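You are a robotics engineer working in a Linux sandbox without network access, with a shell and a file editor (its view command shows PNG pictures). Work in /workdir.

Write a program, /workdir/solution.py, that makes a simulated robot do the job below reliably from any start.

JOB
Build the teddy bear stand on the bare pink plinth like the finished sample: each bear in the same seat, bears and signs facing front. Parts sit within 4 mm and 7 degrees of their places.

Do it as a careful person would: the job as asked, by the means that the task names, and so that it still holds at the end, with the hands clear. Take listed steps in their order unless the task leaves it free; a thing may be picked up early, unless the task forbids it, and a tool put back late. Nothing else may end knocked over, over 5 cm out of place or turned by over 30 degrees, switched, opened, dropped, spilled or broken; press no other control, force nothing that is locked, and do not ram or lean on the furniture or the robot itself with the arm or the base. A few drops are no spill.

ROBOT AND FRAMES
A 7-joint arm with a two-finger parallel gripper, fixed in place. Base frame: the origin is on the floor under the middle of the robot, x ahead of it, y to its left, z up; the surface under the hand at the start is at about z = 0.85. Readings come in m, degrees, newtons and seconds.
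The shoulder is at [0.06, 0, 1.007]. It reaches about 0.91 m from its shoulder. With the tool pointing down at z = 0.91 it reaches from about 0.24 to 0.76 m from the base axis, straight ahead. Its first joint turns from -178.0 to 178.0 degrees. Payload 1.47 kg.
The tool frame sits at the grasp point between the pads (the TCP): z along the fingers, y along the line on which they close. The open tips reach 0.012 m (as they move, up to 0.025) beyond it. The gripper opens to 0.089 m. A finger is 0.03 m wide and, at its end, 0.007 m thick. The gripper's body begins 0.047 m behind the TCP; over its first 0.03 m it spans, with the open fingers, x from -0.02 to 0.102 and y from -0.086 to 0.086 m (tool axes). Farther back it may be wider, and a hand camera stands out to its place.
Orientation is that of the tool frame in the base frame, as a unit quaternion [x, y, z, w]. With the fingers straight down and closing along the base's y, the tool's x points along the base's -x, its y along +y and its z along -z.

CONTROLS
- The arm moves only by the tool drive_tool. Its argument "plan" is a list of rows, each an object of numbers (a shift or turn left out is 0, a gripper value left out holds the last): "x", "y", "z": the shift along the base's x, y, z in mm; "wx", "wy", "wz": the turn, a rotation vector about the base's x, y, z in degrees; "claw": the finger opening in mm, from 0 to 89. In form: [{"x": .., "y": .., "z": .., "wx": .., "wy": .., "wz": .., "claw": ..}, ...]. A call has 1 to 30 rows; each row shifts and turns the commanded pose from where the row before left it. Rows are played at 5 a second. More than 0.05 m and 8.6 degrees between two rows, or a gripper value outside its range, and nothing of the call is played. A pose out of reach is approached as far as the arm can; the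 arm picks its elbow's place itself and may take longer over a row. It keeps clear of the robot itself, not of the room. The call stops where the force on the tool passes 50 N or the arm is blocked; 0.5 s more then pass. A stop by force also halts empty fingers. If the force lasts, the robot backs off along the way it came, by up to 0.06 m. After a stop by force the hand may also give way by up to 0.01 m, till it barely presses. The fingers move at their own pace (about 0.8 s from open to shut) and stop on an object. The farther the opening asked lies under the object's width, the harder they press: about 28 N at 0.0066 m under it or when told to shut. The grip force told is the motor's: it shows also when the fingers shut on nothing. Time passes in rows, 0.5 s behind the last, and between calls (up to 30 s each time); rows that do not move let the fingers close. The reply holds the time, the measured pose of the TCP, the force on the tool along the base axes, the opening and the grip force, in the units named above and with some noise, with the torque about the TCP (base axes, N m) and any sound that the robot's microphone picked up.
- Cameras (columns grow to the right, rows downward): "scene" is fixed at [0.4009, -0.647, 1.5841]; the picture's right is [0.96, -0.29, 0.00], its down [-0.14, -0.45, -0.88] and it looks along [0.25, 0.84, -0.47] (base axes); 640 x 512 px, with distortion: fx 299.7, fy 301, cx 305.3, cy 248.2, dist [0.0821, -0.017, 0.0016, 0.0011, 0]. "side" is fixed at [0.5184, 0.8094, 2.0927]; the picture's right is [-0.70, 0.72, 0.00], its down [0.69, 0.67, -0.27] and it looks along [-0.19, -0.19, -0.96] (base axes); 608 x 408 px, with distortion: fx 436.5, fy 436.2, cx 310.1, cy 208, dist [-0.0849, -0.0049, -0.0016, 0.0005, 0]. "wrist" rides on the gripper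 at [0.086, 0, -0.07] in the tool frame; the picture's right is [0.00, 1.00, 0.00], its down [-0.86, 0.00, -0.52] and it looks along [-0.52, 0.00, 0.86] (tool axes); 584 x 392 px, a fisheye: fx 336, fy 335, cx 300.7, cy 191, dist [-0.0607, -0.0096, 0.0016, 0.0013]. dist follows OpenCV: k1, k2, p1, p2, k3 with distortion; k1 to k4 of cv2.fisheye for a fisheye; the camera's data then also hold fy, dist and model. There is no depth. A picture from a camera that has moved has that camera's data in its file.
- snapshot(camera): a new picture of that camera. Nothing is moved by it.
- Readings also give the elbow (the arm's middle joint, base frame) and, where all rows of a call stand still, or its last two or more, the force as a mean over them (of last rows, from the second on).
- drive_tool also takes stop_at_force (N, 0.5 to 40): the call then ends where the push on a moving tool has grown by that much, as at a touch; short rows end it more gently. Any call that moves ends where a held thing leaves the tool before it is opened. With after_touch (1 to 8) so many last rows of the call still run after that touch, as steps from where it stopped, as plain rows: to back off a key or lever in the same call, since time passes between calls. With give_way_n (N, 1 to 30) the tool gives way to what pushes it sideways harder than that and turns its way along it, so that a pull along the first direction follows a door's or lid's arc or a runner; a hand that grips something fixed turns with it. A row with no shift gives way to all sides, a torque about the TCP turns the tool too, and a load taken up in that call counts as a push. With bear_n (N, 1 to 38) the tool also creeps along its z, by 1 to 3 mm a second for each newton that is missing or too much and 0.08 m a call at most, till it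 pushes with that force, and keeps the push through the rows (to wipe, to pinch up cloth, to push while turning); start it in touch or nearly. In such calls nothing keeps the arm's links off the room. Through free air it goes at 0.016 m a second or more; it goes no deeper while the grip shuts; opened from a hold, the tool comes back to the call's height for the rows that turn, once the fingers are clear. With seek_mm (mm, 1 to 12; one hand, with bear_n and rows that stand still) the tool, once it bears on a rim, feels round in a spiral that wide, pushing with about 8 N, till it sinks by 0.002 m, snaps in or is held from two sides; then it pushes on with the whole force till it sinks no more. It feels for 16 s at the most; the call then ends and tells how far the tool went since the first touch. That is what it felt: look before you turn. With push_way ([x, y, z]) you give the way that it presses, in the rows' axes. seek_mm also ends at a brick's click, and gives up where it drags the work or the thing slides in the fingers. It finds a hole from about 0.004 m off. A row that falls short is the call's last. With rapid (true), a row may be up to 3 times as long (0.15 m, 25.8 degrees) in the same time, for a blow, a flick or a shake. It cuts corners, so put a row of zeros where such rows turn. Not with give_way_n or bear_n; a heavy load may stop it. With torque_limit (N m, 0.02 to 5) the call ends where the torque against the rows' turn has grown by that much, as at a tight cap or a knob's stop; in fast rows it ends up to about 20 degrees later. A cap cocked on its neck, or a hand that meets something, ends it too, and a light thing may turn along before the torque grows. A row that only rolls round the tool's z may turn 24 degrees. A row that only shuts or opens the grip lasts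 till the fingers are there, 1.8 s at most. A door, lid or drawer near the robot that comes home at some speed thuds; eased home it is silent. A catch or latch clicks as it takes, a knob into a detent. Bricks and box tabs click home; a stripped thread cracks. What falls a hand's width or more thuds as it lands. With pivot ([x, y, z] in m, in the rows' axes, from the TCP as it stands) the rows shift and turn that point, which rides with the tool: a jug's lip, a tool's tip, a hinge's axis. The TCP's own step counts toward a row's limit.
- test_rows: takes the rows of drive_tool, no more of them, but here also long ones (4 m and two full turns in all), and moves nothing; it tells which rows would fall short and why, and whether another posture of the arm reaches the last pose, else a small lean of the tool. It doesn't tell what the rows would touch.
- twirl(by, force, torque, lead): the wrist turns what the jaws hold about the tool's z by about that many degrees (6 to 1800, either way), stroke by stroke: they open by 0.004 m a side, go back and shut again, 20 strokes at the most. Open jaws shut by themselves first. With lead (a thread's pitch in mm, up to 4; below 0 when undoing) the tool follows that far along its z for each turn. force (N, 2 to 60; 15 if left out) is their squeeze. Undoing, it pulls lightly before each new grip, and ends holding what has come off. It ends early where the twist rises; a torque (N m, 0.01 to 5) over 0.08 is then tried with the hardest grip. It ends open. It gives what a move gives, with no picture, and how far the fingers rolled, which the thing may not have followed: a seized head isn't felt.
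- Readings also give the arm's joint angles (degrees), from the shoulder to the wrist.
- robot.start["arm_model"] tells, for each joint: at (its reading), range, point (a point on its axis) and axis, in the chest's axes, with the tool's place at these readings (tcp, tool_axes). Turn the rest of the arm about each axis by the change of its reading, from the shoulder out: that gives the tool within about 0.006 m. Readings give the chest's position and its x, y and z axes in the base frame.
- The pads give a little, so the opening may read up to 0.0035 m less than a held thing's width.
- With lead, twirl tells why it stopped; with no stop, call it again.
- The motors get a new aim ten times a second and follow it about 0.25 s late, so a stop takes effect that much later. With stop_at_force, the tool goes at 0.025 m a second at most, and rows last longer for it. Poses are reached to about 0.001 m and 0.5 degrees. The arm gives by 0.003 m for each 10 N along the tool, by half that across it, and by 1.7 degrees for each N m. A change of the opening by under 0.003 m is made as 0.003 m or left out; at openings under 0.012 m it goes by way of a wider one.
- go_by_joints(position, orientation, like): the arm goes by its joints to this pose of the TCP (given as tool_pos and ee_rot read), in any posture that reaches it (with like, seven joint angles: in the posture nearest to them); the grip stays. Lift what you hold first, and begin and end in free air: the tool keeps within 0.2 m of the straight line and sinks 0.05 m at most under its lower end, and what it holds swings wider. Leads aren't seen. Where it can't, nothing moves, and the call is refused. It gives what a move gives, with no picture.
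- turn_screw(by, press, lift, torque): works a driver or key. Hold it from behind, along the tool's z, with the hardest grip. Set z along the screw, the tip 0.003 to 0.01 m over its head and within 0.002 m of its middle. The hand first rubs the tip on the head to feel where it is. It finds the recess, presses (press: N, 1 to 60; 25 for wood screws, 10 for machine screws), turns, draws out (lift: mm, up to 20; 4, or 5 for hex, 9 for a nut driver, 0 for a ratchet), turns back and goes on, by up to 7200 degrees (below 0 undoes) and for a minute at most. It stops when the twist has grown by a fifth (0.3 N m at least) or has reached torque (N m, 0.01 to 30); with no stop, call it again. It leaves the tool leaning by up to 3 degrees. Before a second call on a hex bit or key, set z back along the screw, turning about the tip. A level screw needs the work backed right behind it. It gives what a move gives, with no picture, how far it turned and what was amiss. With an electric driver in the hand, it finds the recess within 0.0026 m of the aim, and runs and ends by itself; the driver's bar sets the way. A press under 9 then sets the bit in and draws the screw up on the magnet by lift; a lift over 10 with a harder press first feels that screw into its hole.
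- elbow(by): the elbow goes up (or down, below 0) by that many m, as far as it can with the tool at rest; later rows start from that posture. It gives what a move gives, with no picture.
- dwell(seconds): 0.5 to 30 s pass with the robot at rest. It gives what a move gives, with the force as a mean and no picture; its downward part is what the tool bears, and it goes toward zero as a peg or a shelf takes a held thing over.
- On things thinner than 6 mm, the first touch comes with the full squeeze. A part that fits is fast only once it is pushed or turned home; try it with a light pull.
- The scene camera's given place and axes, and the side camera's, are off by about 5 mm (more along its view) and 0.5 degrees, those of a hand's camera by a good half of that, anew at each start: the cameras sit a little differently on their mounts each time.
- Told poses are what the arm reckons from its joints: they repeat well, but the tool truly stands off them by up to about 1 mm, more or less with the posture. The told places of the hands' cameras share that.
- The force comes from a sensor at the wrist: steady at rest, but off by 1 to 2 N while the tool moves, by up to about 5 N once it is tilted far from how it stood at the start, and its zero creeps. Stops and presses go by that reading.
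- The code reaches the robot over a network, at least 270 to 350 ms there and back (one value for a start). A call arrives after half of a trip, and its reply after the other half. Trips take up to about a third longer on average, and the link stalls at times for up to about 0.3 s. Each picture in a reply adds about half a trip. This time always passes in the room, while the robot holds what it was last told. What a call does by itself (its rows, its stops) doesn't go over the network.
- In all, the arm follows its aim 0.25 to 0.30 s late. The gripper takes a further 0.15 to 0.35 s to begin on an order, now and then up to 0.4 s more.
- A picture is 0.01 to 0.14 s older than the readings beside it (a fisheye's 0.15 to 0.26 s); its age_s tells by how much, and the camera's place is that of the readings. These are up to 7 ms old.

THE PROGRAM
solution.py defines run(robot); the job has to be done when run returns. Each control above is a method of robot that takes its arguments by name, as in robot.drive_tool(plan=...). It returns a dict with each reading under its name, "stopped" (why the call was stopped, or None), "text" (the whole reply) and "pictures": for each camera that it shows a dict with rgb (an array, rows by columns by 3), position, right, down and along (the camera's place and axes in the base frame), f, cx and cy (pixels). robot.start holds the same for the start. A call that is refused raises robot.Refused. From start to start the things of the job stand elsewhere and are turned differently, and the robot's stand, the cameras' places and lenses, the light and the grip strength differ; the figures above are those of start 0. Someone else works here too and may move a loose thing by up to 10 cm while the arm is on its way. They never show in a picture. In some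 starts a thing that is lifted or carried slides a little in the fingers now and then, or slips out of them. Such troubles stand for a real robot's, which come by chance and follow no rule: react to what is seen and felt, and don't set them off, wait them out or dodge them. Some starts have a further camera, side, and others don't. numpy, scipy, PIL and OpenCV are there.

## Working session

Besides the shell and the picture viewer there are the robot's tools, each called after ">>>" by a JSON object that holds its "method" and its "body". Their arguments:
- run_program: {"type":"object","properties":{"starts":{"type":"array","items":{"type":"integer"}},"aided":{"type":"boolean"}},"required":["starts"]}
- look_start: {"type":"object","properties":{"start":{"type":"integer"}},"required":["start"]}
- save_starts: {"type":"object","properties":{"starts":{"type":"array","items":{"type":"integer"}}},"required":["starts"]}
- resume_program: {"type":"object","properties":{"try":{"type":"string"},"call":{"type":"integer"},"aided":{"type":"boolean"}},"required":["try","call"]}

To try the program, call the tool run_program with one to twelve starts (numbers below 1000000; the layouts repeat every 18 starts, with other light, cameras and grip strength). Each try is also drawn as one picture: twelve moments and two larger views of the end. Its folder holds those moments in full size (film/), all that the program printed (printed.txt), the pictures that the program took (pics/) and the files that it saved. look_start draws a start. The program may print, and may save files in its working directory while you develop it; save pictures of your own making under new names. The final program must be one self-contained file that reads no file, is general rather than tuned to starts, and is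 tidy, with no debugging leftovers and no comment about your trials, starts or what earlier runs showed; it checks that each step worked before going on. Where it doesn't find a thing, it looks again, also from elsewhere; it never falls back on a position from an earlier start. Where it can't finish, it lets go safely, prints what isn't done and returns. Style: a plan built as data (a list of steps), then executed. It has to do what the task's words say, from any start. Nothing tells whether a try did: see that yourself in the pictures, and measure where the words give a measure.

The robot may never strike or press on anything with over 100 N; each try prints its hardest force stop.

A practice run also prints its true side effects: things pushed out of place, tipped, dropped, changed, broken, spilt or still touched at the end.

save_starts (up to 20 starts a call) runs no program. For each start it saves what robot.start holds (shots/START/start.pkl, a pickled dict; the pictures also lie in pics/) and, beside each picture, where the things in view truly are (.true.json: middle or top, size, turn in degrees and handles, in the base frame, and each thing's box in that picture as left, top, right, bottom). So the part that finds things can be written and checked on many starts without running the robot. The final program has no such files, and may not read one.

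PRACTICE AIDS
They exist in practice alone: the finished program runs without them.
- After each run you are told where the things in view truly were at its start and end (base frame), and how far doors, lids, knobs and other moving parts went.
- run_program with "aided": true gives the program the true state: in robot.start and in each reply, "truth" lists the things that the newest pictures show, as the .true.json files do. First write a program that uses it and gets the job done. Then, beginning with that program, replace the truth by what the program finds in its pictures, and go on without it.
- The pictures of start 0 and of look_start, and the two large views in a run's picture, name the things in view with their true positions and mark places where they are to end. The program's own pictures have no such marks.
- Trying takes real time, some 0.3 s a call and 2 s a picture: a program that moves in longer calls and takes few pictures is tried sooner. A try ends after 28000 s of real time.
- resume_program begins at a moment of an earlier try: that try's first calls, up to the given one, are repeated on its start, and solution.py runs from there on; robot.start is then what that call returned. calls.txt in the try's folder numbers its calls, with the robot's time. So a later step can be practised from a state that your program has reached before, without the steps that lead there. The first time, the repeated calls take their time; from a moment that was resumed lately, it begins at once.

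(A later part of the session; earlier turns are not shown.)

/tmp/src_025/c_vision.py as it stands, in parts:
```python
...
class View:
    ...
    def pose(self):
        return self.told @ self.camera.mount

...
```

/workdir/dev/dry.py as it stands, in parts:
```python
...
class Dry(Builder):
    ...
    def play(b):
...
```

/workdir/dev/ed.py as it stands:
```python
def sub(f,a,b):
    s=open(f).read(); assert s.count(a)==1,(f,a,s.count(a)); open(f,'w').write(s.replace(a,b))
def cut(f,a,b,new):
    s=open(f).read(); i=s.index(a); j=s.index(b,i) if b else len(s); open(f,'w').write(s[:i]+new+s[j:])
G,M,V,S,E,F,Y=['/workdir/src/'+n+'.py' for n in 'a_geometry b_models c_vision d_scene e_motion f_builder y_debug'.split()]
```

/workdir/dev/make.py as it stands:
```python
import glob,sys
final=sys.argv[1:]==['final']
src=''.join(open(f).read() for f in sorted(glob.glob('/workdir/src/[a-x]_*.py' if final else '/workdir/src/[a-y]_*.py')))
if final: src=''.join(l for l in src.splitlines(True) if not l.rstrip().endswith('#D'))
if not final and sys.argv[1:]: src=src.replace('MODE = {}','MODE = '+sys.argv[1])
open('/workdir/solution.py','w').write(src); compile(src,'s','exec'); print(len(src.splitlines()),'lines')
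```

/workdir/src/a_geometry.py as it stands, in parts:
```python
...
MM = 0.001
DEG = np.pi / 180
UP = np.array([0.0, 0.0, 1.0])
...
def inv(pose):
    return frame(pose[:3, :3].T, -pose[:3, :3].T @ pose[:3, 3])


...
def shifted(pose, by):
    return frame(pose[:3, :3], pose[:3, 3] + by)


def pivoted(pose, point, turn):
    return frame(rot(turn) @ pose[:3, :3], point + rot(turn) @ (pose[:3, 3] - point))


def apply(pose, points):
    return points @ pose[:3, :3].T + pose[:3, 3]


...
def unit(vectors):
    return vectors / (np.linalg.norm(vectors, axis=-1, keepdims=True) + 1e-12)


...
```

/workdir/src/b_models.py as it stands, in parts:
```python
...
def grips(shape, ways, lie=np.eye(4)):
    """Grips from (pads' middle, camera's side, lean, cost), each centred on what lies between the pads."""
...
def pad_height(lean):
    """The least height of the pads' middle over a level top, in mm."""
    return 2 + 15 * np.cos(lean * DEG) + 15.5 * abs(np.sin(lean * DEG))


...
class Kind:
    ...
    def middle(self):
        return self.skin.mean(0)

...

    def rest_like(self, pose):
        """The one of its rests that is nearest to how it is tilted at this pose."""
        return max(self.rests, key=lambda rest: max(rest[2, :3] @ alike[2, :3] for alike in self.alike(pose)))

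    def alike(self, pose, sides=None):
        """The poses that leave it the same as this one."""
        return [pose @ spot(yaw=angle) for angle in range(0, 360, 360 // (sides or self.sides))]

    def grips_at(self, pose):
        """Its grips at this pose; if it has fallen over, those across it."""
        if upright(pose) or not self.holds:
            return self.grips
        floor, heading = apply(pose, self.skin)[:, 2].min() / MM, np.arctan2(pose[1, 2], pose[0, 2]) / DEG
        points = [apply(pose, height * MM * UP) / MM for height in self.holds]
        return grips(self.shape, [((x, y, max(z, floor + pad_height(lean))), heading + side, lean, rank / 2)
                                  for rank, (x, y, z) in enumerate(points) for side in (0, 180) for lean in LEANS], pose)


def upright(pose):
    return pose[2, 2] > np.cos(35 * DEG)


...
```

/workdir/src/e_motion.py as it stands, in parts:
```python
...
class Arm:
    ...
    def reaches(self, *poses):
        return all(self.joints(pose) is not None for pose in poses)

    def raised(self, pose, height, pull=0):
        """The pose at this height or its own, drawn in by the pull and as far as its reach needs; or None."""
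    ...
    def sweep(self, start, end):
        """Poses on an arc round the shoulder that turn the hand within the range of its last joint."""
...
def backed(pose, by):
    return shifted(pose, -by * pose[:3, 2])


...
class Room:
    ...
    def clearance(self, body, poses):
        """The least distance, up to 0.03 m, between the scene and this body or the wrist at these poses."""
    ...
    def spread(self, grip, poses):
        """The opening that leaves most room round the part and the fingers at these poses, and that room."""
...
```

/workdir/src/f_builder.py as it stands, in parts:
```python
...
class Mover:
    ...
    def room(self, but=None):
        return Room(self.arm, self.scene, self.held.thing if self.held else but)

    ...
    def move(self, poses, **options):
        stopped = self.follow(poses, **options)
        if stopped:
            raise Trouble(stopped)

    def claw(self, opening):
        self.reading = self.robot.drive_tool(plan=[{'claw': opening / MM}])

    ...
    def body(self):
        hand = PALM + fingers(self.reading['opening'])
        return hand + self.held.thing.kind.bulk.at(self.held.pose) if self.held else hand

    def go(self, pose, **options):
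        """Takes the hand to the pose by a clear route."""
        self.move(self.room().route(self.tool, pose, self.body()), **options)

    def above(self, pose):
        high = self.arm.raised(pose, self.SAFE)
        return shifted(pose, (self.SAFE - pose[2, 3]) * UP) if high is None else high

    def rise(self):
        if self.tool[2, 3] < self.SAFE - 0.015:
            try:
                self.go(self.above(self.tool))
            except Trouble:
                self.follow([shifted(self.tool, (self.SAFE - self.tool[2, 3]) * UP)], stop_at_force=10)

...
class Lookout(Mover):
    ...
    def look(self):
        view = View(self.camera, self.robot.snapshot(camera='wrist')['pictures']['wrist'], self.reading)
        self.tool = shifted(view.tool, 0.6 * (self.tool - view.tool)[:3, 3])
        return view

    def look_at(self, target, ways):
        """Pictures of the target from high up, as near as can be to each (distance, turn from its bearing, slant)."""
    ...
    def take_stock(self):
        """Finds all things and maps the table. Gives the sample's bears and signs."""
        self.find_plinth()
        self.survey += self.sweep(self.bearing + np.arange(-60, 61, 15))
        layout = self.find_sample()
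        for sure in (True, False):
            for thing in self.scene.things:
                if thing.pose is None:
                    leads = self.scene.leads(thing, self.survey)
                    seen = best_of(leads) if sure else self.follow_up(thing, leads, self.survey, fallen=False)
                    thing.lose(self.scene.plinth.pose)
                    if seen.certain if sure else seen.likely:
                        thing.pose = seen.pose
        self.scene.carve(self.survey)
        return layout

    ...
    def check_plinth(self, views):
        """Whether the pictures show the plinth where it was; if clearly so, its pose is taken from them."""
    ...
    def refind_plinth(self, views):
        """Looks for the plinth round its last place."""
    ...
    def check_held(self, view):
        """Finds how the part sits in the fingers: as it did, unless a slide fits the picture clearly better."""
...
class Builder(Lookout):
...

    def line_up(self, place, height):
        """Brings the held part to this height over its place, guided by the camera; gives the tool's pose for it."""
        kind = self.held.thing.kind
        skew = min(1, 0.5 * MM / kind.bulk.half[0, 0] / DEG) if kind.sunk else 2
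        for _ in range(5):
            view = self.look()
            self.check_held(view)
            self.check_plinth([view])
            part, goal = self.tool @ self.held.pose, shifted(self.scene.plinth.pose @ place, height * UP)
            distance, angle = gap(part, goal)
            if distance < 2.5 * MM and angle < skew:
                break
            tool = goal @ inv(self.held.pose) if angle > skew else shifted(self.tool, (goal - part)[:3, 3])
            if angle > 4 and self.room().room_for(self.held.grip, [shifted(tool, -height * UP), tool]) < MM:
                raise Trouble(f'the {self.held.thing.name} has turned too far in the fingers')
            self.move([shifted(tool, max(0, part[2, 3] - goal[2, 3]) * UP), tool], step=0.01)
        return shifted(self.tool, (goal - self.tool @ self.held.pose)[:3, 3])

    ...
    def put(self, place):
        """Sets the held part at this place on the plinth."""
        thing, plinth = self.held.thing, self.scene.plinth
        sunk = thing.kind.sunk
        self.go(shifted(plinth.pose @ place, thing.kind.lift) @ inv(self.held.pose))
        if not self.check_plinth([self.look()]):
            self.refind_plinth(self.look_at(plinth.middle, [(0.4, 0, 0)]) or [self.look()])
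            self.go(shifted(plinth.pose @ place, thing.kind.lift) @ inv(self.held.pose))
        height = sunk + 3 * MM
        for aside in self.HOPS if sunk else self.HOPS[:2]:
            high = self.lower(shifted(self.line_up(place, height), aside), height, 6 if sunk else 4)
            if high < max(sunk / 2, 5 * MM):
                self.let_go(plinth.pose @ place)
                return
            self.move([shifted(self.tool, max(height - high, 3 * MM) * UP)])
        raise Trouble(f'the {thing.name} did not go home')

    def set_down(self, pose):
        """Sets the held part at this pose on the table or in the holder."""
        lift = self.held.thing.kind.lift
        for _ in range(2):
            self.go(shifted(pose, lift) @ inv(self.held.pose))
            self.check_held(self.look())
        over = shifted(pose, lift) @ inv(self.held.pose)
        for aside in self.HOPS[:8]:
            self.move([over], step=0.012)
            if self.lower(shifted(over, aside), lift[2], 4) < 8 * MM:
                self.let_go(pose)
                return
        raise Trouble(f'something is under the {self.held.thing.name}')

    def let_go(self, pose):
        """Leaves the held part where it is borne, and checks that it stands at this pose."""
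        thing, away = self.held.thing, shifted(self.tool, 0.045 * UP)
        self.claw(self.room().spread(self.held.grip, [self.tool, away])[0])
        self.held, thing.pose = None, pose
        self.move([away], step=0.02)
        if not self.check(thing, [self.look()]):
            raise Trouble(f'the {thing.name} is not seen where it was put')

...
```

```bash
cd /workdir && cat > /tmp/e.py <<'E'
exec(open('/workdir/dev/ed.py').read())
cut(M,"    def rest_like(self, pose):","    def alike(",'''    def rest_like(self, pose):
        """The way of lying that is nearest to how it is tilted at this pose."""
        return max((lie for rest in self.rests for lie in self.alike(rest)), key=lambda lie: lie[2, :3] @ pose[2, :3])

''')
cut(M,"    def grips_at(self, pose):","def upright(pose):",'''    def grips_across(self, pose):
        floor, heading = apply(pose, self.skin)[:, 2].min() / MM, np.arctan2(pose[1, 2], pose[0, 2]) / DEG
        points = [apply(pose, height * MM * UP) / MM for height in self.holds]
        ways = [((x, y, max(z, floor + pad_height(lean) + spare)), heading + side, lean, rank / 2 + spare / 8)
                for rank, (x, y, z) in enumerate(points) for side in (0, 180) for lean in LEANS for spare in (0, 3)]
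        return grips(self.shape, dict.fromkeys(ways), pose)

    def grips_at(self, pose):
        """Its grips at this pose. If it has fallen over they go across it, as it lies and as it would lie flat."""
        if upright(pose) or not self.holds:
            return self.grips
        flat = self.rest_like(pose)
        return self.grips_across(pose) + (self.grips_across(flat) if flat[2, :3] @ pose[2, :3] < np.cos(6 * DEG) else [])


''')
sub(F,'''        for sure in (True, False):
            for thing in self.scene.things:
''','''        things = sorted(self.scene.things, key=lambda thing: (bool(thing.kind.grips), -thing.kind.middle[2]))
        for sure in (True, False):
            for thing in things:
''')
sub(F,'''        self.go(shifted(plinth.pose @ place, thing.kind.lift) @ inv(self.held.pose))
        if not self.check_plinth([self.look()]):
            self.refind_plinth(self.look_at(plinth.middle, [(0.4, 0, 0)]) or [self.look()])
            self.go(shifted(plinth.pose @ place, thing.kind.lift) @ inv(self.held.pose))
''','''        if not self.check_plinth([self.hover(plinth.pose @ place)]):
            self.refind_plinth(self.look_at(plinth.middle, [(0.4, 0, 0)]) or [self.look()])
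            self.hover(plinth.pose @ place)
''')
sub(F,'''    def line_up(self, place, height):''','''    def hover(self, pose):
        """Carries the held part to over this pose, high enough for one that has slid down; gives a picture from there."""
        low = shifted(pose, self.held.thing.kind.lift) @ inv(self.held.pose)
        high = shifted(low, 0.02 * UP)
        self.go(high if self.arm.reaches(high) and self.room().clearance(self.body(), [high]) > 3 * MM else low)
        view = self.look()
        self.check_held(view)
        return view

    def line_up(self, place, height):''')
sub(F,'''        for _ in range(2):
            self.go(shifted(pose, lift) @ inv(self.held.pose))
            self.check_held(self.look())
''','''        self.hover(pose)
        self.hover(pose)
''')
E
python /tmp/e.py; sed -n '/def line_up/,/def lower/p' src/f_builder.py; cat dev/dry.py dev/replay.py
```

```text
    def line_up(self, place, height):
        """Brings the held part to this height over its place, guided by the camera; gives the tool's pose for it."""
        kind = self.held.thing.kind
        skew = min(1, 0.5 * MM / kind.bulk.half[0, 0] / DEG) if kind.sunk else 2
        for _ in range(5):
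            view = self.look()
            self.check_held(view)
            self.check_plinth([view])
            part, goal = self.tool @ self.held.pose, shifted(self.scene.plinth.pose @ place, height * UP)
            distance, angle = gap(part, goal)
            if distance < 2.5 * MM and angle < skew:
                break
            tool = goal @ inv(self.held.pose) if angle > skew else shifted(self.tool, (goal - part)[:3, 3])
            if angle > 4 and self.room().room_for(self.held.grip, [shifted(tool, -height * UP), tool]) < MM:
                raise Trouble(f'the {self.held.thing.name} has turned too far in the fingers')
            self.move([shifted(tool, max(0, part[2, 3] - goal[2, 3]) * UP), tool], step=0.01)
        return shifted(self.tool, (goal - self.tool @ self.held.pose)[:3, 3])

    def lower(self, over, height, force):
# kinematic dry run of the plan on the surveyed layouts
exec(open('/workdir/dev/lib.py').read())
import io
class Dry(Builder):
    def __init__(b,run,s,i=0):
        b.scene,b.arm,x=scene_of(run,s,i); b.held=None; b.tool=x['tool']; b.reading={'opening':.089,'clock':0}; b.notes=[]
        names=[p[0] for p in x['plan']]; b.plan=make_plan([n for n in names if 'bear' in n],[n for n in names if 'sign' in n]); b.tries=collections.Counter(); b.taken=collections.defaultdict(list)
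        for t in b.scene.things:
            if t.pose is None and t.name=='heart sign': t.pose=TP([u for u in truth0(s) if u['name']==t.name][0])
    def search(b,*a): pass
    def move(b,poses,**k): b.tool=poses[-1]; b.top=max(p[2,3] for p in poses)
    def play(b):
        while (m:=b.next_move()):
            th,g=m.thing,m.grip; b.tries[th.name]+=1; b.taken[th.name].append(th.pose@g.pose); note=th.name.replace(' bear','').replace(' ','_')
            try:
                take=th.pose@g.pose; b.reading['opening']=.089; b.tool=b.above(backed(take,APPROACH))
                if not b.arm.reaches(b.tool): raise Trouble('high')
                b.reading['opening']=g.width+.016; b.go(backed(take,APPROACH)); b.held=Hold(th,g,inv(g.pose),th.pose); old=th.pose; th.pose=None; b.reading['opening']=g.width
                b.tool=shifted(take,th.kind.lift); b.go(shifted(m.place,th.kind.lift)@g.pose); th.pose=m.place; b.held=None
                b.reading['opening']=g.width+.016; b.tool=shifted(m.place@g.pose,.045*UP); b.go(b.above(b.tool))
            except Trouble as e:
                note+=f'!{e}'
                if b.held: th.pose=old; b.held=None
            if m.room<.008: note+=f'({m.room*1000:.0f})'
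            if not b.scene.on_plinth(m.place[:3,3]): note+='>T' if upright(m.place) else '>L'
            b.notes.append(note)
        return ' '.join(b.notes)+' | OPEN '+str([s.part for s in b.open_steps()])
if __name__=='__main__' and sys.argv[0].endswith('dry.py'):
    for s in map(int,sys.argv[1:]):
        b=Dry(LAY[s],s); t=time.time()
        with contextlib.redirect_stdout(io.StringIO()): r=b.play()
        print(s,r,round(time.time()-t),'s',flush=True)
# replay.py RUN START... : runs the present src on the logged replies and saves the scene at each do()
exec(open('/workdir/dev/lib.py').read())
import io
class Done(BaseException): pass
class Fake:
    class Refused(Exception): pass
    def __init__(s,L): s.L,s.i,s.start=L,0,L[0][2]
    def off(s,*a): return ''
    def __getattr__(s,name):
        def call(**kw):
            if s.i+1>=len(s.L): raise Done
            if s.L[s.i+1][0]!=name:
                if name=='go_by_joints': raise s.Refused()
                raise Done
            s.i+=1; return s.L[s.i][2]
        return call
def state(b,step,call):
    return dict(step=step.part,call=call,poses={t.name:(t.pose,t.last) for t in b.scene.things},clutter=b.scene.clutter,bare=b.scene.bare,mount=b.camera.mount,tool=b.tool,plan=[(p.part,p.place,p.needs) for p in b.plan])
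run=int(sys.argv[1])
for s in map(int,sys.argv[2:]):
    L=loadlog(run,s); f=Fake(L); S=[]
    class B(Builder):
        def do(b,step): S.append(state(b,step,f.i)); super().do(step)
    try:
        with contextlib.redirect_stdout(io.StringIO()): B(f).run()
    except Done: pass
    print(s,f.i,len(L),[x['step'] for x in S]); pickle.dump(S,open(f'/workdir/runs/{run:03d}_start{s}/states.pkl','wb'))
```

```bash
cd /workdir && cat > /tmp/t.py <<'E'
exec(open('/workdir/dev/dry.py').read())
t=time.time()
b=Dry(27,7,11)
print([ (t.name, t.pose is not None and upright(t.pose)) for t in b.scene.parts.values()])
print(b.play(), time.time()-t)
E
python /tmp/t.py | cut -c1-200
```

```text
[('left post', np.True_), ('right post', np.True_), ('long step', np.True_), ('tall post', np.False_), ('square step', np.True_), ('sale sign', np.True_), ('heart sign', np.True_), ('red bear', np.Tru
    grip sale sign 0.32 [0.012 0.012] lean [0, 0] w 0.004 roll [96, 7] [0.358 0.215 0.856] True
    route 0.0 1.13 0.01
    route 0.015 1.067 0.01
    route 0.015 1.13 0.01
    grip tall post 3.69 [0.008 0.009] lean [-2, 66] w 0.0198 roll [-111, -58] [0.1  0.52 0.85] True
    route 0.0 1.13 0.01
    route 0.0 0.983 0.0084
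    route inf None 0.007
    grip tall post 1.01 [0.012 0.012] lean [8, 8] w 0.02 roll [-56, -85] [0.427 0.287 0.857] True
    route 0.0 1.13 0.01
    route 0.09 1.144 0.01
    route 0.015 1.13 0.01
    grip square step 1.84 [0.009 0.012] lean [40, 40] w 0.058 roll [15, -86] [0.427 0.286 0.975] True
    route 0.0 1.13 0.01
    route 0.075 1.044 0.01
    route 0.0 1.13 0.01
    grip heart sign 0.84 [0.012 0.012] lean [0, 0] w 0.004 roll [62, 4] [0.505 0.35  0.857] True
    route 0.0 1.13 0.01
    route 0.03 1.119 0.01
    route 0.015 1.13 0.01
    grip brown bear 1.24 [0.012 0.012] lean [8, 8] w 0.0423 roll [57, -85] [0.427 0.286 0.987] True
    route 0.0 1.13 0.01
    route 0.075 1.084 0.01
    route 0.0 1.13 0.01
sale_sign tall_post!there is no clear way(8)>T tall_post square_step heart_sign brown | OPEN [] 51.37260055541992
```

```bash
cd /workdir && cat > /tmp/e.py <<'E'
exec(open('/workdir/dev/ed.py').read())
cut(F,"    def above(self, pose):","    def rise(self):",'''    def above(self, pose):
        """A pose within reach high over this one; if need be the hand leans less there."""
        lean = unit(np.cross(pose[:3, 2], -UP)) * np.arccos(min(1, -pose[2, 2]))
        highs = (self.arm.raised(pivoted(pose, pose[:3, 3], share * lean), self.SAFE) for share in (0, 0.3, 0.6, 1))
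        return next((high for high in highs if high is not None), shifted(pose, (self.SAFE - pose[2, 3]) * UP))

''')
sub(F,'''        thing, away = self.held.thing, shifted(self.tool, 0.045 * UP)
        self.claw(self.room().spread(self.held.grip, [self.tool, away])[0])
        self.held, thing.pose = None, pose
        self.move([away], step=0.02)
''','''        thing, ways = self.held.thing, [shifted(self.tool, 0.045 * UP), backed(self.tool, 0.045)]
        self.claw(self.room().spread(self.held.grip, [self.tool, ways[0]])[0])
        self.held, thing.pose = None, pose
        rooms = [self.room().clearance(self.body(), self.arm.sweep(self.tool, away)) for away in ways]
        back = self.tool[2, 2] > -np.cos(45 * DEG) and rooms[1] > rooms[0] - MM and self.arm.reaches(ways[1])
        self.move([ways[int(back)]], step=0.02)
''')
E
python /tmp/e.py; python dev/make.py "{'drop':[['red bear','pink bear','white bear','brown bear','yellow bear','purple bear'],['left post','tall post','right post'],['sale sign','heart sign','long step','square step']],'far':1,'salt':1}"
```

```text
1826 lines
```

>>> {"method": "run_program", "body": {"starts": [4,6,9,10,13,14], "aided": true}}

```text
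start 4: the program ran to its end; ended at 2474 s after 1077 calls; force stops 0; side effects: none; picture: runs/028_start4/film.png
truly, at the start (base frame, m): bear stand plinth middle [0.313, 0.385, 0.863], turned -41.0 degrees; short post middle [0.23, 0.636, 0.887], turned 51.0 degrees; short post middle [0.125, 0.382, 0.887], turned 55.0 degrees; tall post middle [0.113, 0.566, 0.92], turned -50.0 degrees; long step middle [0.032, 0.531, 0.856], turned -50.0 degrees; square step middle [0.742, -0.042, 0.856], turned -153.0 degrees; heart sign middle [0.19, 0.568, 0.936], turned -50.0 degrees; sale sign middle [0.128, 0.641, 0.943], turned -50.0 degrees; pocket bear middle [0.573, 0.019, 0.887], turned -31.0 degrees; pocket bear middle [0.568, 0.2, 0.887], turned -14.0 degrees; pocket bear middle [0.407, 0.166, 0.887], turned -27.0 degrees; pocket bear middle [0.677, 0.179, 0.887], turned -39.0 degrees; pocket bear middle [0.539, 0.102, 0.887], turned 42.0 degrees; pocket bear middle [0.508, 0.319, 0.887], turned -45.0 degrees; little teddy bear middle [0.539, 0.424, 0.907]; little teddy bear middle [0.671, 0.308, 0.907]
truly, at the end (base frame, m): bear stand plinth middle [0.313, 0.385, 0.863], turned -41.0 degrees; short post middle [0.379, 0.332, 0.895], turned 49.0 degrees; short post middle [0.252, 0.444, 0.895], turned 49.0 degrees; tall post middle [0.357, 0.434, 0.922], turned -40.0 degrees; long step middle [0.316, 0.388, 0.927], turned -41.0 degrees; square step middle [0.357, 0.434, 0.982], turned -131.0 degrees; heart sign middle [0.285, 0.505, 0.938], turned -41.0 degrees; sale sign middle [0.435, 0.373, 0.945], turned -41.0 degrees; pocket bear middle [0.357, 0.434, 1.025], turned -41.0 degrees; pocket bear middle [0.623, 0.219, 0.872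], turned -116.0 degrees; pocket bear middle [0.344, 0.362, 0.97], turned -40.0 degrees; pocket bear middle [0.212, 0.392, 0.913], turned -46.0 degrees; pocket bear middle [0.274, 0.34, 0.913], turned -41.0 degrees; pocket bear middle [0.332, 0.285, 0.913], turned -42.0 degrees; post holder middle [0.134, 0.584, 0.862], turned -50.0 degrees; little teddy bear middle [0.539, 0.424, 0.907]
Not in place: pink bear.
cpu 960 pics 341 None

start 6: the program ran to its end; ended at 4393 s after 1827 calls; force stops 0; side effects: none; picture: runs/028_start6/film.png
truly, at the start (base frame, m): bear stand plinth middle [0.426, 0.361, 0.863], turned -52.0 degrees; short post middle [0.147, 0.474, 0.887], turned 40.0 degrees; short post middle [0.434, 0.582, 0.887], turned -35.0 degrees; tall post middle [0.25, 0.557, 0.92], turned -42.0 degrees; long step middle [0.189, 0.515, 0.856], turned -44.0 degrees; square step middle [0.728, -0.034, 0.856], turned -154.0 degrees; heart sign middle [0.326, 0.57, 0.936], turned -42.0 degrees; sale sign middle [0.255, 0.634, 0.943], turned -42.0 degrees; pocket bear middle [0.697, 0.064, 0.887], turned 144.0 degrees; pocket bear middle [0.67, 0.172, 0.887], turned -13.0 degrees; pocket bear middle [0.534, 0.154, 0.887], turned -28.0 degrees; pocket bear middle [0.78, 0.135, 0.887], turned -81.0 degrees; pocket bear middle [0.608, 0.103, 0.887], turned -68.0 degrees; pocket bear middle [0.583, 0.234, 0.887], turned -48.0 degrees
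truly, at the end (base frame, m): bear stand plinth middle [0.426, 0.361, 0.863], turned -52.0 degrees; short post middle [0.377, 0.431, 0.895], turned 38.0 degrees; short post middle [0.482, 0.296, 0.895], turned -52.0 degrees; tall post middle [0.478, 0.401, 0.922], turned -52.0 degrees; long step middle [0.429, 0.363, 0.927], turned -52.0 degrees; square step middle [0.478, 0.401, 0.982], turned -142.0 degrees; heart sign middle [0.371, 0.451, 0.882], turned -40.0 degrees; sale sign middle [0.544, 0.326, 0.945], turned -52.0 degrees; pocket bear middle [0.476, 0.401, 1.025], turned -52.0 degrees; pocket bear middle [0.626, 0.251, 0.872], turned 13.0 degrees; pocket bear middle [0.452, 0.333, 0.97], turned -52.0 degrees; pocket bear middle [0.58, 0.254, 0.87], turned -11.0 degrees; pocket bear middle [0.378, 0.324, 0.913], turned -53.0 degrees; pocket bear middle [0.426, 0.26, 0.913], turned -52.0 degrees; post holder middle [0.269, 0.578, 0.862], turned -42.0 degrees; little teddy bear middle [0.68, 0.424, 0.907]
Not in place: red bear, pink bear, heart sign.
cpu 2349 pics 594 None

start 9: the program ran to its end; ended at 1350 s after 659 calls; force stops 0; side effects: none; picture: runs/028_start9/film.png
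truly, at the start (base frame, m): bear stand plinth middle [0.379, 0.33, 0.863], turned -45.0 degrees; short post middle [0.398, 0.632, 0.887], turned -163.0 degrees; short post middle [0.432, 0.475, 0.887], turned -49.0 degrees; tall post middle [0.213, 0.569, 0.92], turned -44.0 degrees; long step middle [0.149, 0.507, 0.856], turned -35.0 degrees; square step middle [0.741, -0.113, 0.856], turned -85.0 degrees; heart sign middle [0.289, 0.578, 0.936], turned -44.0 degrees; sale sign middle [0.221, 0.645, 0.943], turned -44.0 degrees; pocket bear middle [0.665, 0.009, 0.887], turned -35.0 degrees; pocket bear middle [0.664, 0.166, 0.887], turned -42.0 degrees; pocket bear middle [0.533, 0.145, 0.887], turned -44.0 degrees; pocket bear middle [0.717, 0.08, 0.887], turned -76.0 degrees; pocket bear middle [0.577, 0.053, 0.887], turned -51.0 degrees; pocket bear middle [0.627, 0.254, 0.887], turned 41.0 degrees; post holder middle [0.233, 0.589, 0.862], turned -44.0 degrees; little teddy bear middle [0.311, 0.72, 0.904]
truly, at the end (base frame, m): bear stand plinth middle [0.379, 0.33, 0.863], turned -45.0 degrees; short post middle [0.442, 0.272, 0.895], turned -134.0 degrees; short post middle [0.321, 0.393, 0.895], turned -45.0 degrees; tall post middle [0.425, 0.376, 0.922], turned -135.0 degrees; long step middle [0.382, 0.332, 0.927], turned -45.0 degrees; square step middle [0.425, 0.377, 0.982], turned -45.0 degrees; heart sign middle [0.358, 0.451, 0.938], turned -45.0 degrees; sale sign middle [0.501, 0.31, 0.945], turned -45.0 degrees; pocket bear middle [0.425, 0.376, 1.025], turned -45.0 degrees; pocket bear middle [0.353, 0.358, 0.97], turned -44.0 degrees; pocket bear middle [0.408, 0.304, 0.97], turned -45.0 degrees; pocket bear middle [0.28, 0.343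, 0.913], turned -46.0 degrees; pocket bear middle [0.336, 0.286, 0.913], turned -45.0 degrees; pocket bear middle [0.393, 0.23, 0.913], turned -44.0 degrees; post holder middle [0.233, 0.589, 0.862], turned -44.0 degrees; little teddy bear middle [0.645, 0.389, 0.907]
The stand is built.
cpu 546 pics 194 None

start 10: the program ran to its end; ended at 3991 s after 2030 calls; force stops 0; side effects: none; picture: runs/028_start10/film.png
truly, at the start (base frame, m): bear stand plinth middle [0.295, 0.366, 0.863], turned -45.0 degrees; short post middle [0.091, 0.761, 0.887], turned -173.0 degrees; short post middle [0.32, 0.553, 0.887], turned -119.0 degrees; tall post middle [0.12, 0.581, 0.92], turned -64.0 degrees; long step middle [0.05, 0.495, 0.856], turned -44.0 degrees; square step middle [0.652, 0.03, 0.856], turned -155.0 degrees; heart sign middle [0.195, 0.564, 0.936], turned -64.0 degrees; sale sign middle [0.153, 0.65, 0.943], turned -64.0 degrees; pocket bear middle [0.541, 0.049, 0.887], turned -31.0 degrees; pocket bear middle [0.55, 0.184, 0.887], turned -14.0 degrees; pocket bear middle [0.385, 0.191, 0.887], turned -26.0 degrees; pocket bear middle [0.675, 0.137, 0.887], turned -39.0 degrees; pocket bear middle [0.474, 0.125, 0.887], turned -76.0 degrees; pocket bear middle [0.481, 0.281, 0.887], turned -70.0 degrees; post holder middle [0.145, 0.593, 0.862], turned -64.0 degrees
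truly, at the end (base frame, m): bear stand plinth middle [0.295, 0.366, 0.863], turned -45.0 degrees; short post middle [0.358, 0.309, 0.895], turned -135.0 degrees; short post middle [0.236, 0.43, 0.895], turned -135.0 degrees; tall post middle [0.409, 0.501, 0.872], turned 0.0 degrees; long step middle [0.248, 0.418, 0.931], turned -45.0 degrees; square step middle [0.652, 0.03, 0.856], turned -155.0 degrees; heart sign middle [0.276, 0.488, 0.938], turned -45.0 degrees; sale sign middle [0.401, 0.501, 0.856], turned -121.0 degrees; pocket bear middle [0.541, 0.049, 0.887], turned -31.0 degrees; pocket bear middle [0.55, 0.184, 0.887], turned -14.0 degrees; pocket bear middle [0.385, 0.191, 0.887], turned -26.0 degrees; pocket bear middle [0.196, 0.381, 0.913], turned -45.0 degrees; pocket bear middle [0.252, 0.324, 0.913], turned -50.0 degrees; pocket bear middle [0.309, 0.267, 0.913], turned -45.0 degrees; post holder middle [0.145, 0.593, 0.862], turned -64.0 degrees; little teddy bear middle [0.539, 0.424, 0.907]
Not in place: left post, long step, pink bear, white bear, tall post, square step, sale sign, brown bear.
cpu 973 pics 635 None

start 13: the program ran to its end; ended at 7134 s after 3100 calls; force stops 0; side effects: none; picture: runs/028_start13/film.png
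truly, at the start (base frame, m): bear stand plinth middle [0.289, 0.436, 0.863], turned -46.0 degrees; short post middle [0.047, 0.75, 0.887], turned 94.0 degrees; short post middle [0.405, 0.524, 0.887], turned -121.0 degrees; tall post middle [0.127, 0.634, 0.92], turned -50.0 degrees; long step middle [0.006, 0.589, 0.856], turned -44.0 degrees; square step middle [0.721, 0.1, 0.856], turned 113.0 degrees; heart sign middle [0.204, 0.636, 0.936], turned -50.0 degrees; sale sign middle [0.142, 0.71, 0.943], turned -50.0 degrees; pocket bear middle [0.566, 0.129, 0.887], turned -44.0 degrees; pocket bear middle [0.581, 0.273, 0.887], turned -45.0 degrees; pocket bear middle [0.43, 0.238, 0.887], turned -20.0 degrees; pocket bear middle [0.637, 0.188, 0.887], turned -47.0 degrees; pocket bear middle [0.492, 0.174, 0.887], turned -148.0 degrees; pocket bear middle [0.516, 0.383, 0.887], turned -54.0 degrees; little teddy bear middle [0.671, 0.378, 0.907]; little teddy bear middle [0.539, 0.495, 0.907]
truly, at the end (base frame, m): bear stand plinth middle [0.289, 0.436, 0.863], turned -46.0 degrees; short post middle [0.351, 0.377, 0.895], turned 134.0 degrees; short post middle [0.233, 0.499, 0.895], turned -136.0 degrees; tall post middle [0.337, 0.481, 0.922], turned -46.0 degrees; long step middle [0.292, 0.438, 0.927], turned -46.0 degrees; square step middle [0.337, 0.482, 0.982], turned 134.0 degrees; heart sign middle [0.207, 0.639, 0.936], turned -50.0 degrees; sale sign middle [0.213, 0.621, 0.961], turned -53.0 degrees; pocket bear middle [0.501, 0.453, 0.872], turned -54.0 degrees; pocket bear middle [0.265, 0.465, 0.97], turned -46.0 degrees; pocket bear middle [0.318, 0.41, 0.97], turned -46.0 degrees; pocket bear middle [0.19, 0.451, 0.913], turned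 -46.0 degrees; pocket bear middle [0.245, 0.394, 0.913], turned -47.0 degrees; pocket bear middle [0.301, 0.336, 0.913], turned -46.0 degrees; post holder middle [0.149, 0.652, 0.862], turned -50.0 degrees; little teddy bear middle [0.542, 0.499, 0.907]
Not in place: sale sign, heart sign, brown bear.
cpu 2770 pics 1018 None

start 14: the program ran to its end; ended at 1793 s after 707 calls; force stops 0; side effects: none; picture: runs/028_start14/film.png
truly, at the start (base frame, m): bear stand plinth middle [0.326, 0.43, 0.863], turned -45.0 degrees; short post middle [0.111, 0.514, 0.887], turned -132.0 degrees; short post middle [0.381, 0.689, 0.887], turned -166.0 degrees; tall post middle [0.168, 0.637, 0.92], turned -46.0 degrees; long step middle [0.119, 0.586, 0.856], turned -44.0 degrees; square step middle [0.702, -0.026, 0.856], turned -68.0 degrees; heart sign middle [0.244, 0.645, 0.936], turned -46.0 degrees; sale sign middle [0.177, 0.713, 0.943], turned -46.0 degrees; pocket bear middle [0.64, 0.111, 0.887], turned -37.0 degrees; pocket bear middle [0.617, 0.256, 0.887], turned -20.0 degrees; pocket bear middle [0.462, 0.256, 0.887], turned -128.0 degrees; pocket bear middle [0.708, 0.192, 0.887], turned -21.0 degrees; pocket bear middle [0.522, 0.188, 0.887], turned -170.0 degrees; pocket bear middle [0.52, 0.364, 0.887], turned -47.0 degrees; little teddy bear middle [0.609, 0.495, 0.907]
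truly, at the end (base frame, m): bear stand plinth middle [0.326, 0.43, 0.863], turned -45.0 degrees; short post middle [0.113, 0.529, 0.86], turned -133.0 degrees; short post middle [0.269, 0.493, 0.895], turned 135.0 degrees; tall post middle [0.373, 0.477, 0.922], turned -45.0 degrees; long step middle [0.119, 0.586, 0.856], turned -44.0 degrees; square step middle [0.373, 0.477, 0.982], turned -45.0 degrees; heart sign middle [0.305, 0.552, 0.938], turned -45.0 degrees; sale sign middle [0.448, 0.411, 0.945], turned -45.0 degrees; pocket bear middle [0.371, 0.476, 1.025], turned -45.0 degrees; pocket bear middle [0.617, 0.256, 0.887], turned -20.0 degrees; pocket bear middle [0.462, 0.256, 0.887], turned -128.0 degrees; pocket bear middle [0.227, 0.444, 0.913], turned -45.0 degrees; pocket bear middle [0.283, 0.387, 0.913], turned -45.0 degrees; pocket bear middle [0.34, 0.331, 0.913], turned -45.0 degrees; post holder middle [0.187, 0.657, 0.862], turned -46.0 degrees; little teddy bear middle [0.609, 0.495, 0.907]
Not in place: right post, long step, pink bear, white bear.
cpu 780 pics 220 None
```

```bash
cd /workdir; cat > dev/ev.sh <<'E'
#!/bin/bash
# ev.sh run start : the events only
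f=$(ls /workdir/runs/$(printf %03d $1)_start$2/debug.txt)
awk '/^\s*\[pic/{n=$2; next} /^    grip [a-z]/{g=$0; sub(/.*\] lean/,"lean",g); next} /^[a-z]+ [a-z]+ [0-9.]+$/{print n"|"$0, g; next} /^[a-z ]+: |INJECT|found|SLID|heard|Not in|Stopped/{print n"|"$0}' $f | sed -e 's/  *\]/]/g;s/\[  */[/g;s/TRUE off/T/;s/  */ /g;s/; the commanded.*//' | cut -c1-130
E
chmod +x dev/ev.sh; dev/ev.sh 28 4 | head -80
```

```text
23|left post 144.1 lean [0, 0] w 0.02 roll [-25, -18] [0.251 0.443 0.858] True
30|right post 179.7 lean [0, 0] w 0.02 roll [-25, 3] [0.379 0.331 0.858] True
37|long step 216.6 lean [16, 16] w 0.058 roll [-143, -98] [0.315 0.386 0.921] True
44|yellow bear 257.1 lean [8, 8] w 0.0423 roll [120, -9] [0.273 0.34 0.876] True
51|red bear 296.3 lean [8, 8] w 0.0423 roll [35, -19] [0.213 0.391 0.877] True
58|purple bear 335.0 lean [16, 16] w 0.0423 roll [10, 17] [0.5 0.1 0.85] True
64|purple bear 379.3 lean [8, 8] w 0.0423 roll [17, 3] [0.333 0.287 0.877] True
71|pink bear 413.8 lean [8, 8] w 0.0423 roll [54, -12] [0.285 0.411 0.933] True
73|pink bear: the pink bear is not as it was
76| found pink bear 0.61 0.69 T [0.4 0.3 -1.3] yaw 0.6 tilt 0
76|pink bear 445.6 lean [8, 8] w 0.0423 roll [67, -12] [0.285 0.411 0.933] True
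79|INJECT drop pink bear 7 21
79|pink bear: the held thing left the tool
120| found pink bear 0.44 0.58 T [-0. -0.3 -0.] yaw 0.0 tilt 97
120|pink bear 794.6 lean [8, 7] w 0.0373 roll [3, -48] [0.485 0.249 0.876] False
123| [call 391 ['heard: thud']]
123|pink bear: stopped in row 14: the held thing left the tool
156| found pink bear 0.45 0.59 T [-0.5 -0.7 -1.9] yaw 0.6 tilt 98
156|pink bear 1084.0 lean [8, 10] w 0.0381 roll [-17, -24] [0.514 0.145 0.876] False
162|pink bear 1146.0 lean [-32, 65] w 0.0365 roll [-30, -24] [0.61 0.15 0.85] True
165|pink bear: the pink bear has moved
180| found pink bear 0.46 0.57 T [-0.8 0.1 -0.3] yaw -0.5 tilt 98
180|pink bear 1277.2 lean [-34, 65] w 0.0597 roll [-24, 115] [0.51 0.24 0.85] True
183|pink bear: stopped in row 20: the held thing left the tool
225| found pink bear 0.47 0.56 T [-0.8 0.6 -0.8] yaw 0.0 tilt 97
225|white bear 1647.7 lean [0, 0] w 0.0423 roll [38, -3] [0.343 0.361 0.933] True
232|sale sign 1686.4 lean [8, 8] w 0.004 roll [47, 94] [0.435 0.373 0.858] True
239|heart sign 1724.8 lean [0, 0] w 0.004 roll [54, 73] [0.284 0.503 0.858] True
242|INJECT drop heart sign 9 10
242|heart sign: the held thing left the tool
286| found heart sign 0.27 0.48 T [-1. -0.2 -1.2] yaw 0.3 tilt 0
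286|tall post 2095.3 lean [16, 16] w 0.02 roll [-46, -7] [0.355 0.433 0.858] True
289|INJECT drop tall post 11 25
289| [call 918 ['heard: thud']]
289|tall post: the held thing left the tool
294| found tall post 0.53 0.63 T [0.1 -0.2 0.3] yaw 1.4 tilt 0
294|tall post 2166.2 lean [16, 16] w 0.02 roll [-109, -97] [0.355 0.433 0.858] True
301|square step 2211.3 lean [32, 32] w 0.058 roll [31, -7] [0.356 0.434 0.976] True
307| held 0.53 0.60 | 0.56 0.92 SLID [-2. -0. 3.1] [0.1 -1.3 -0.1] T [-0.9 -0.8 -0.2] yaw -0.1 tilt 2
309|brown bear 2264.0 lean [8, 8] w 0.0423 roll [57, -7] [0.356 0.433 0.988] True
316|final look 2305.3 lean [8, 8] w 0.0423 roll [57, -7] [0.356 0.433 0.988] True
322|final look 2345.3 lean [8, 8] w 0.0423 roll [57, -7] [0.356 0.433 0.988] True
328|final look 2388.3 lean [8, 8] w 0.0423 roll [57, -7] [0.356 0.433 0.988] True
334|final look 2430.7 lean [8, 8] w 0.0423 roll [57, -7] [0.356 0.433 0.988] True
340|Not in place: pink bear.
```

```bash
cd /workdir && for s in 6 9 14; do echo "=== $s"; dev/ev.sh 28 $s | grep -v 'final look' | awk '/INJECT|heard|: /{p=6} p>0{print; p--}' | head -64; done
```

```text
=== 6
32|INJECT drop right post 15 17
32|right post: the held thing left the tool
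43| found right post 0.39 0.81 T [-0.9 -0.4 0.] yaw 0.6 tilt 0
43|sale sign 286.7 lean [-8, -8] w 0.004 roll [-115, -86] [0.543 0.325 0.858] True
50|heart sign 328.6 lean [0, 0] w 0.004 roll [71, 74] [0.42 0.483 0.857] True
53|INJECT drop heart sign 9 11
53|heart sign: the held thing left the tool
97| found heart sign 0.42 0.44 T [-120.8 49.1 -51.1] yaw 57.2 tilt 90
97|long step 705.6 lean [32, 32] w 0.058 roll [-120, -97] [0.428 0.363 0.921] True
103| held 0.51 0.50 | 0.50 0.95 SLID [-2.2 0.5 4.] [-0.1 -0.9 -0.] T [-1.3 -0.3 -0.4] yaw -0.4 tilt 0
107|yellow bear 760.9 lean [8, 8] w 0.0423 roll [10, -8] [0.378 0.324 0.876] True
114|red bear 798.0 lean [16, 16] w 0.0423 roll [-2, -17] [0.33 0.387 0.876] True
131|pink bear: stopped in row 5: the held thing left the tool
173| found pink bear 0.44 0.54 T [-0.5 -0.4 -3.6] yaw 0.9 tilt 100
173|white bear 1238.7 lean [8, 8] w 0.0423 roll [45, -3] [0.452 0.332 0.933] True
180|tall post 1301.1 lean [8, 8] w 0.02 roll [-24, -6] [0.478 0.4 0.858] True
187|square step 1365.7 lean [32, 32] w 0.058 roll [29, -6] [0.477 0.401 0.976] True
194|brown bear 1436.0 lean [8, 8] w 0.0423 roll [-131, -6] [0.478 0.401 0.988] True
197|INJECT drop brown bear 2 35
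197|brown bear: the held thing left the tool
202| found brown bear 0.56 0.7 T [-0.5 0.3 -1.2] yaw 0.0 tilt 0
202|brown bear 1527.7 lean [8, 8] w 0.0372 roll [-88, 84] [0.478 0.401 0.988] True
254| found heart sign 0.32 0.45 T [-457.2 397.1 -13.1] yaw -16.6 tilt 95
284| found red bear 0.35 0.5 T [0.5 0.3 -0.3] yaw -0.6 tilt 5
287|red bear 2186.7 lean [6, 0] w 0.0423 roll [-12, -17] [0.329 0.387 0.876] True
296|red bear: the red bear did not go home
296| [call 930 ['heard: thud']]
308| found red bear 0.55 0.58 T [-0.1 0.2 0.] yaw 0.2 tilt 114
338| found pink bear 0.45 0.46 T [0.1 -0.8 -0.7] yaw 0.4 tilt 100
479| found heart sign 0.29 0.41 T [-4.757e+02 3.766e+02 -4.000e-01] yaw -109.6 tilt 90
593|Not in place: red bear, pink bear, heart sign.
=== 9
66|INJECT drop pink bear 5 19
66|pink bear: the held thing left the tool
71| found pink bear 0.54 0.55 T [1.7 0.7 -0.2] yaw 0.6 tilt 97
71|pink bear 399.5 lean [24, 24] w 0.0605 roll [26, -72] [0.623 0.23 0.876] False
74|pink bear: the fingers did not close on the pink bear as they should
77|pink bear 467.4 lean [-16, -16] w 0.0605 roll [-143, -72] [0.657 0.19 0.876] False
80|pink bear: the fingers did not close on the pink bear as they should
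83|pink bear 537.7 lean [16, 16] w 0.0605 roll [50, 108] [0.657 0.19 0.876] False
86|pink bear: the fingers did not close on the pink bear as they should
89|pink bear 605.4 lean [-16, -16] w 0.0605 roll [-119, -72] [0.657 0.19 0.876] False
92|pink bear: the fingers did not close on the pink bear as they should
95|pink bear 674.6 lean [32, 32] w 0.0608 roll [74, 108] [0.657 0.19 0.876] False
98|pink bear: the fingers did not close on the pink bear as they should
101|pink bear 742.6 lean [8, 8] w 0.0374 roll [-93, -75] [0.657 0.19 0.876] False
107|pink bear 805.1 lean [48, -49] w 0.0409 roll [-70, -72] [0.64 0.21 0.85] True
113|pink bear 845.4 lean [0, 0] w 0.0423 roll [68, -5] [0.356 0.359 0.934] True
120|white bear 880.5 lean [8, 8] w 0.0423 roll [29, 4] [0.409 0.305 0.934] True
127|tall post 913.9 lean [8, 8] w 0.02 roll [-44, -1] [0.426 0.376 0.859] True
129|tall post: the tall post is not as it was
132|tall post 940.3 lean [0, 0] w 0.02 roll [154, -1] [0.426 0.376 0.859] True
135|INJECT drop tall post 4 31
135|tall post: the held thing left the tool
140| found tall post 0.52 0.82 T [0.3 0.6 -0.3] yaw 5.1 tilt 90
140|sale sign 1019.8 lean [-8, -8] w 0.004 roll [-120, -80] [0.502 0.31 0.859] True
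147|heart sign 1064.6 lean [0, 0] w 0.004 roll [67, 79] [0.359 0.451 0.859] True
154|tall post 1104.0 lean [-32, 58] w 0.0207 roll [63, 36] [0.07 0.54 0.85] True
160|tall post 1155.5 lean [16, 16] w 0.02 roll [34, -1] [0.426 0.376 0.858] True
170|INJECT drop square step 19 34
170| [call 586 ['heard: thud']]
170|square step: the held thing left the tool
176| found square step 0.38 0.8 T [1.4 1.7 0.1] yaw -0.1 tilt 0
176|square step 1259.8 lean [32, 32] w 0.058 roll [17, -1] [0.426 0.376 0.977] True
183|brown bear 1298.9 lean [8, 8] w 0.0423 roll [54, -1] [0.426 0.376 0.989] True
=== 14
29|INJECT drop right post 3 18
29| [call 95 ['heard: thud']]
29|right post: the held thing left the tool
38| found right post 0.4 0.78 T [-0.7 1. -0.9] yaw 6.5 tilt 90
38|sale sign 240.4 lean [-24, -24] w 0.004 roll [-126, -91] [0.447 0.41 0.858] True
46|heart sign 289.5 lean [8, 8] w 0.004 roll [61, 69] [0.305 0.552 0.858] True
53|yellow bear 330.0 lean [8, 8] w 0.0423 roll [-102, -15] [0.284 0.388 0.876] True
60|red bear 385.4 lean [8, 8] w 0.0423 roll [52, -24] [0.227 0.444 0.876] True
63|INJECT drop red bear 9 36
63| [call 207 ['heard: thud']]
63|red bear: the held thing left the tool
98| found red bear 0.43 0.56 T [1.4 -0.8 -7.] yaw -5.5 tilt 80
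98|purple bear 710.9 lean [-8, -8] w 0.0353 roll [-41, -49] [0.341 0.331 0.876] True
105|red bear 770.5 lean [-16, 65] w 0.0537 roll [-143, 56] [0.53 0.16 0.85] True
110|red bear: nothing bears the red bear
146| found red bear 0.44 0.48 T [0.4 1.7 0.5] yaw -3.2 tilt 81
146|red bear 1131.5 lean [-24, 57] w 0.0535 roll [-141, 58] [0.53 0.16 0.85] True
149|red bear: the fingers did not close on the red bear as they should
152|red bear 1203.1 lean [-16, 65] w 0.0381 roll [-137, 58] [0.53 0.16 0.85] True
158|red bear 1275.3 lean [8, 8] w 0.0423 roll [131, -24] [0.227 0.445 0.876] True
165|tall post 1332.9 lean [8, 8] w 0.02 roll [55, 78] [0.373 0.477 0.858] True
172|square step 1390.7 lean [8, 8] w 0.058 roll [24, 78] [0.373 0.477 0.976] True
175|INJECT drop square step 10 34
175| [call 570 ['heard: thud']]
175|square step: the held thing left the tool
181| found square step 0.6 0.99 T [0.3 0.8 -0.3] yaw -0.5 tilt 0
181|square step 1477.9 lean [7, 8] w 0.058 roll [-59, -102] [0.373 0.477 0.976] True
188|brown bear 1542.9 lean [8, 8] w 0.0423 roll [41, -12] [0.373 0.477 0.988] True
219|Not in place: right post, long step, pink bear, white bear.
```

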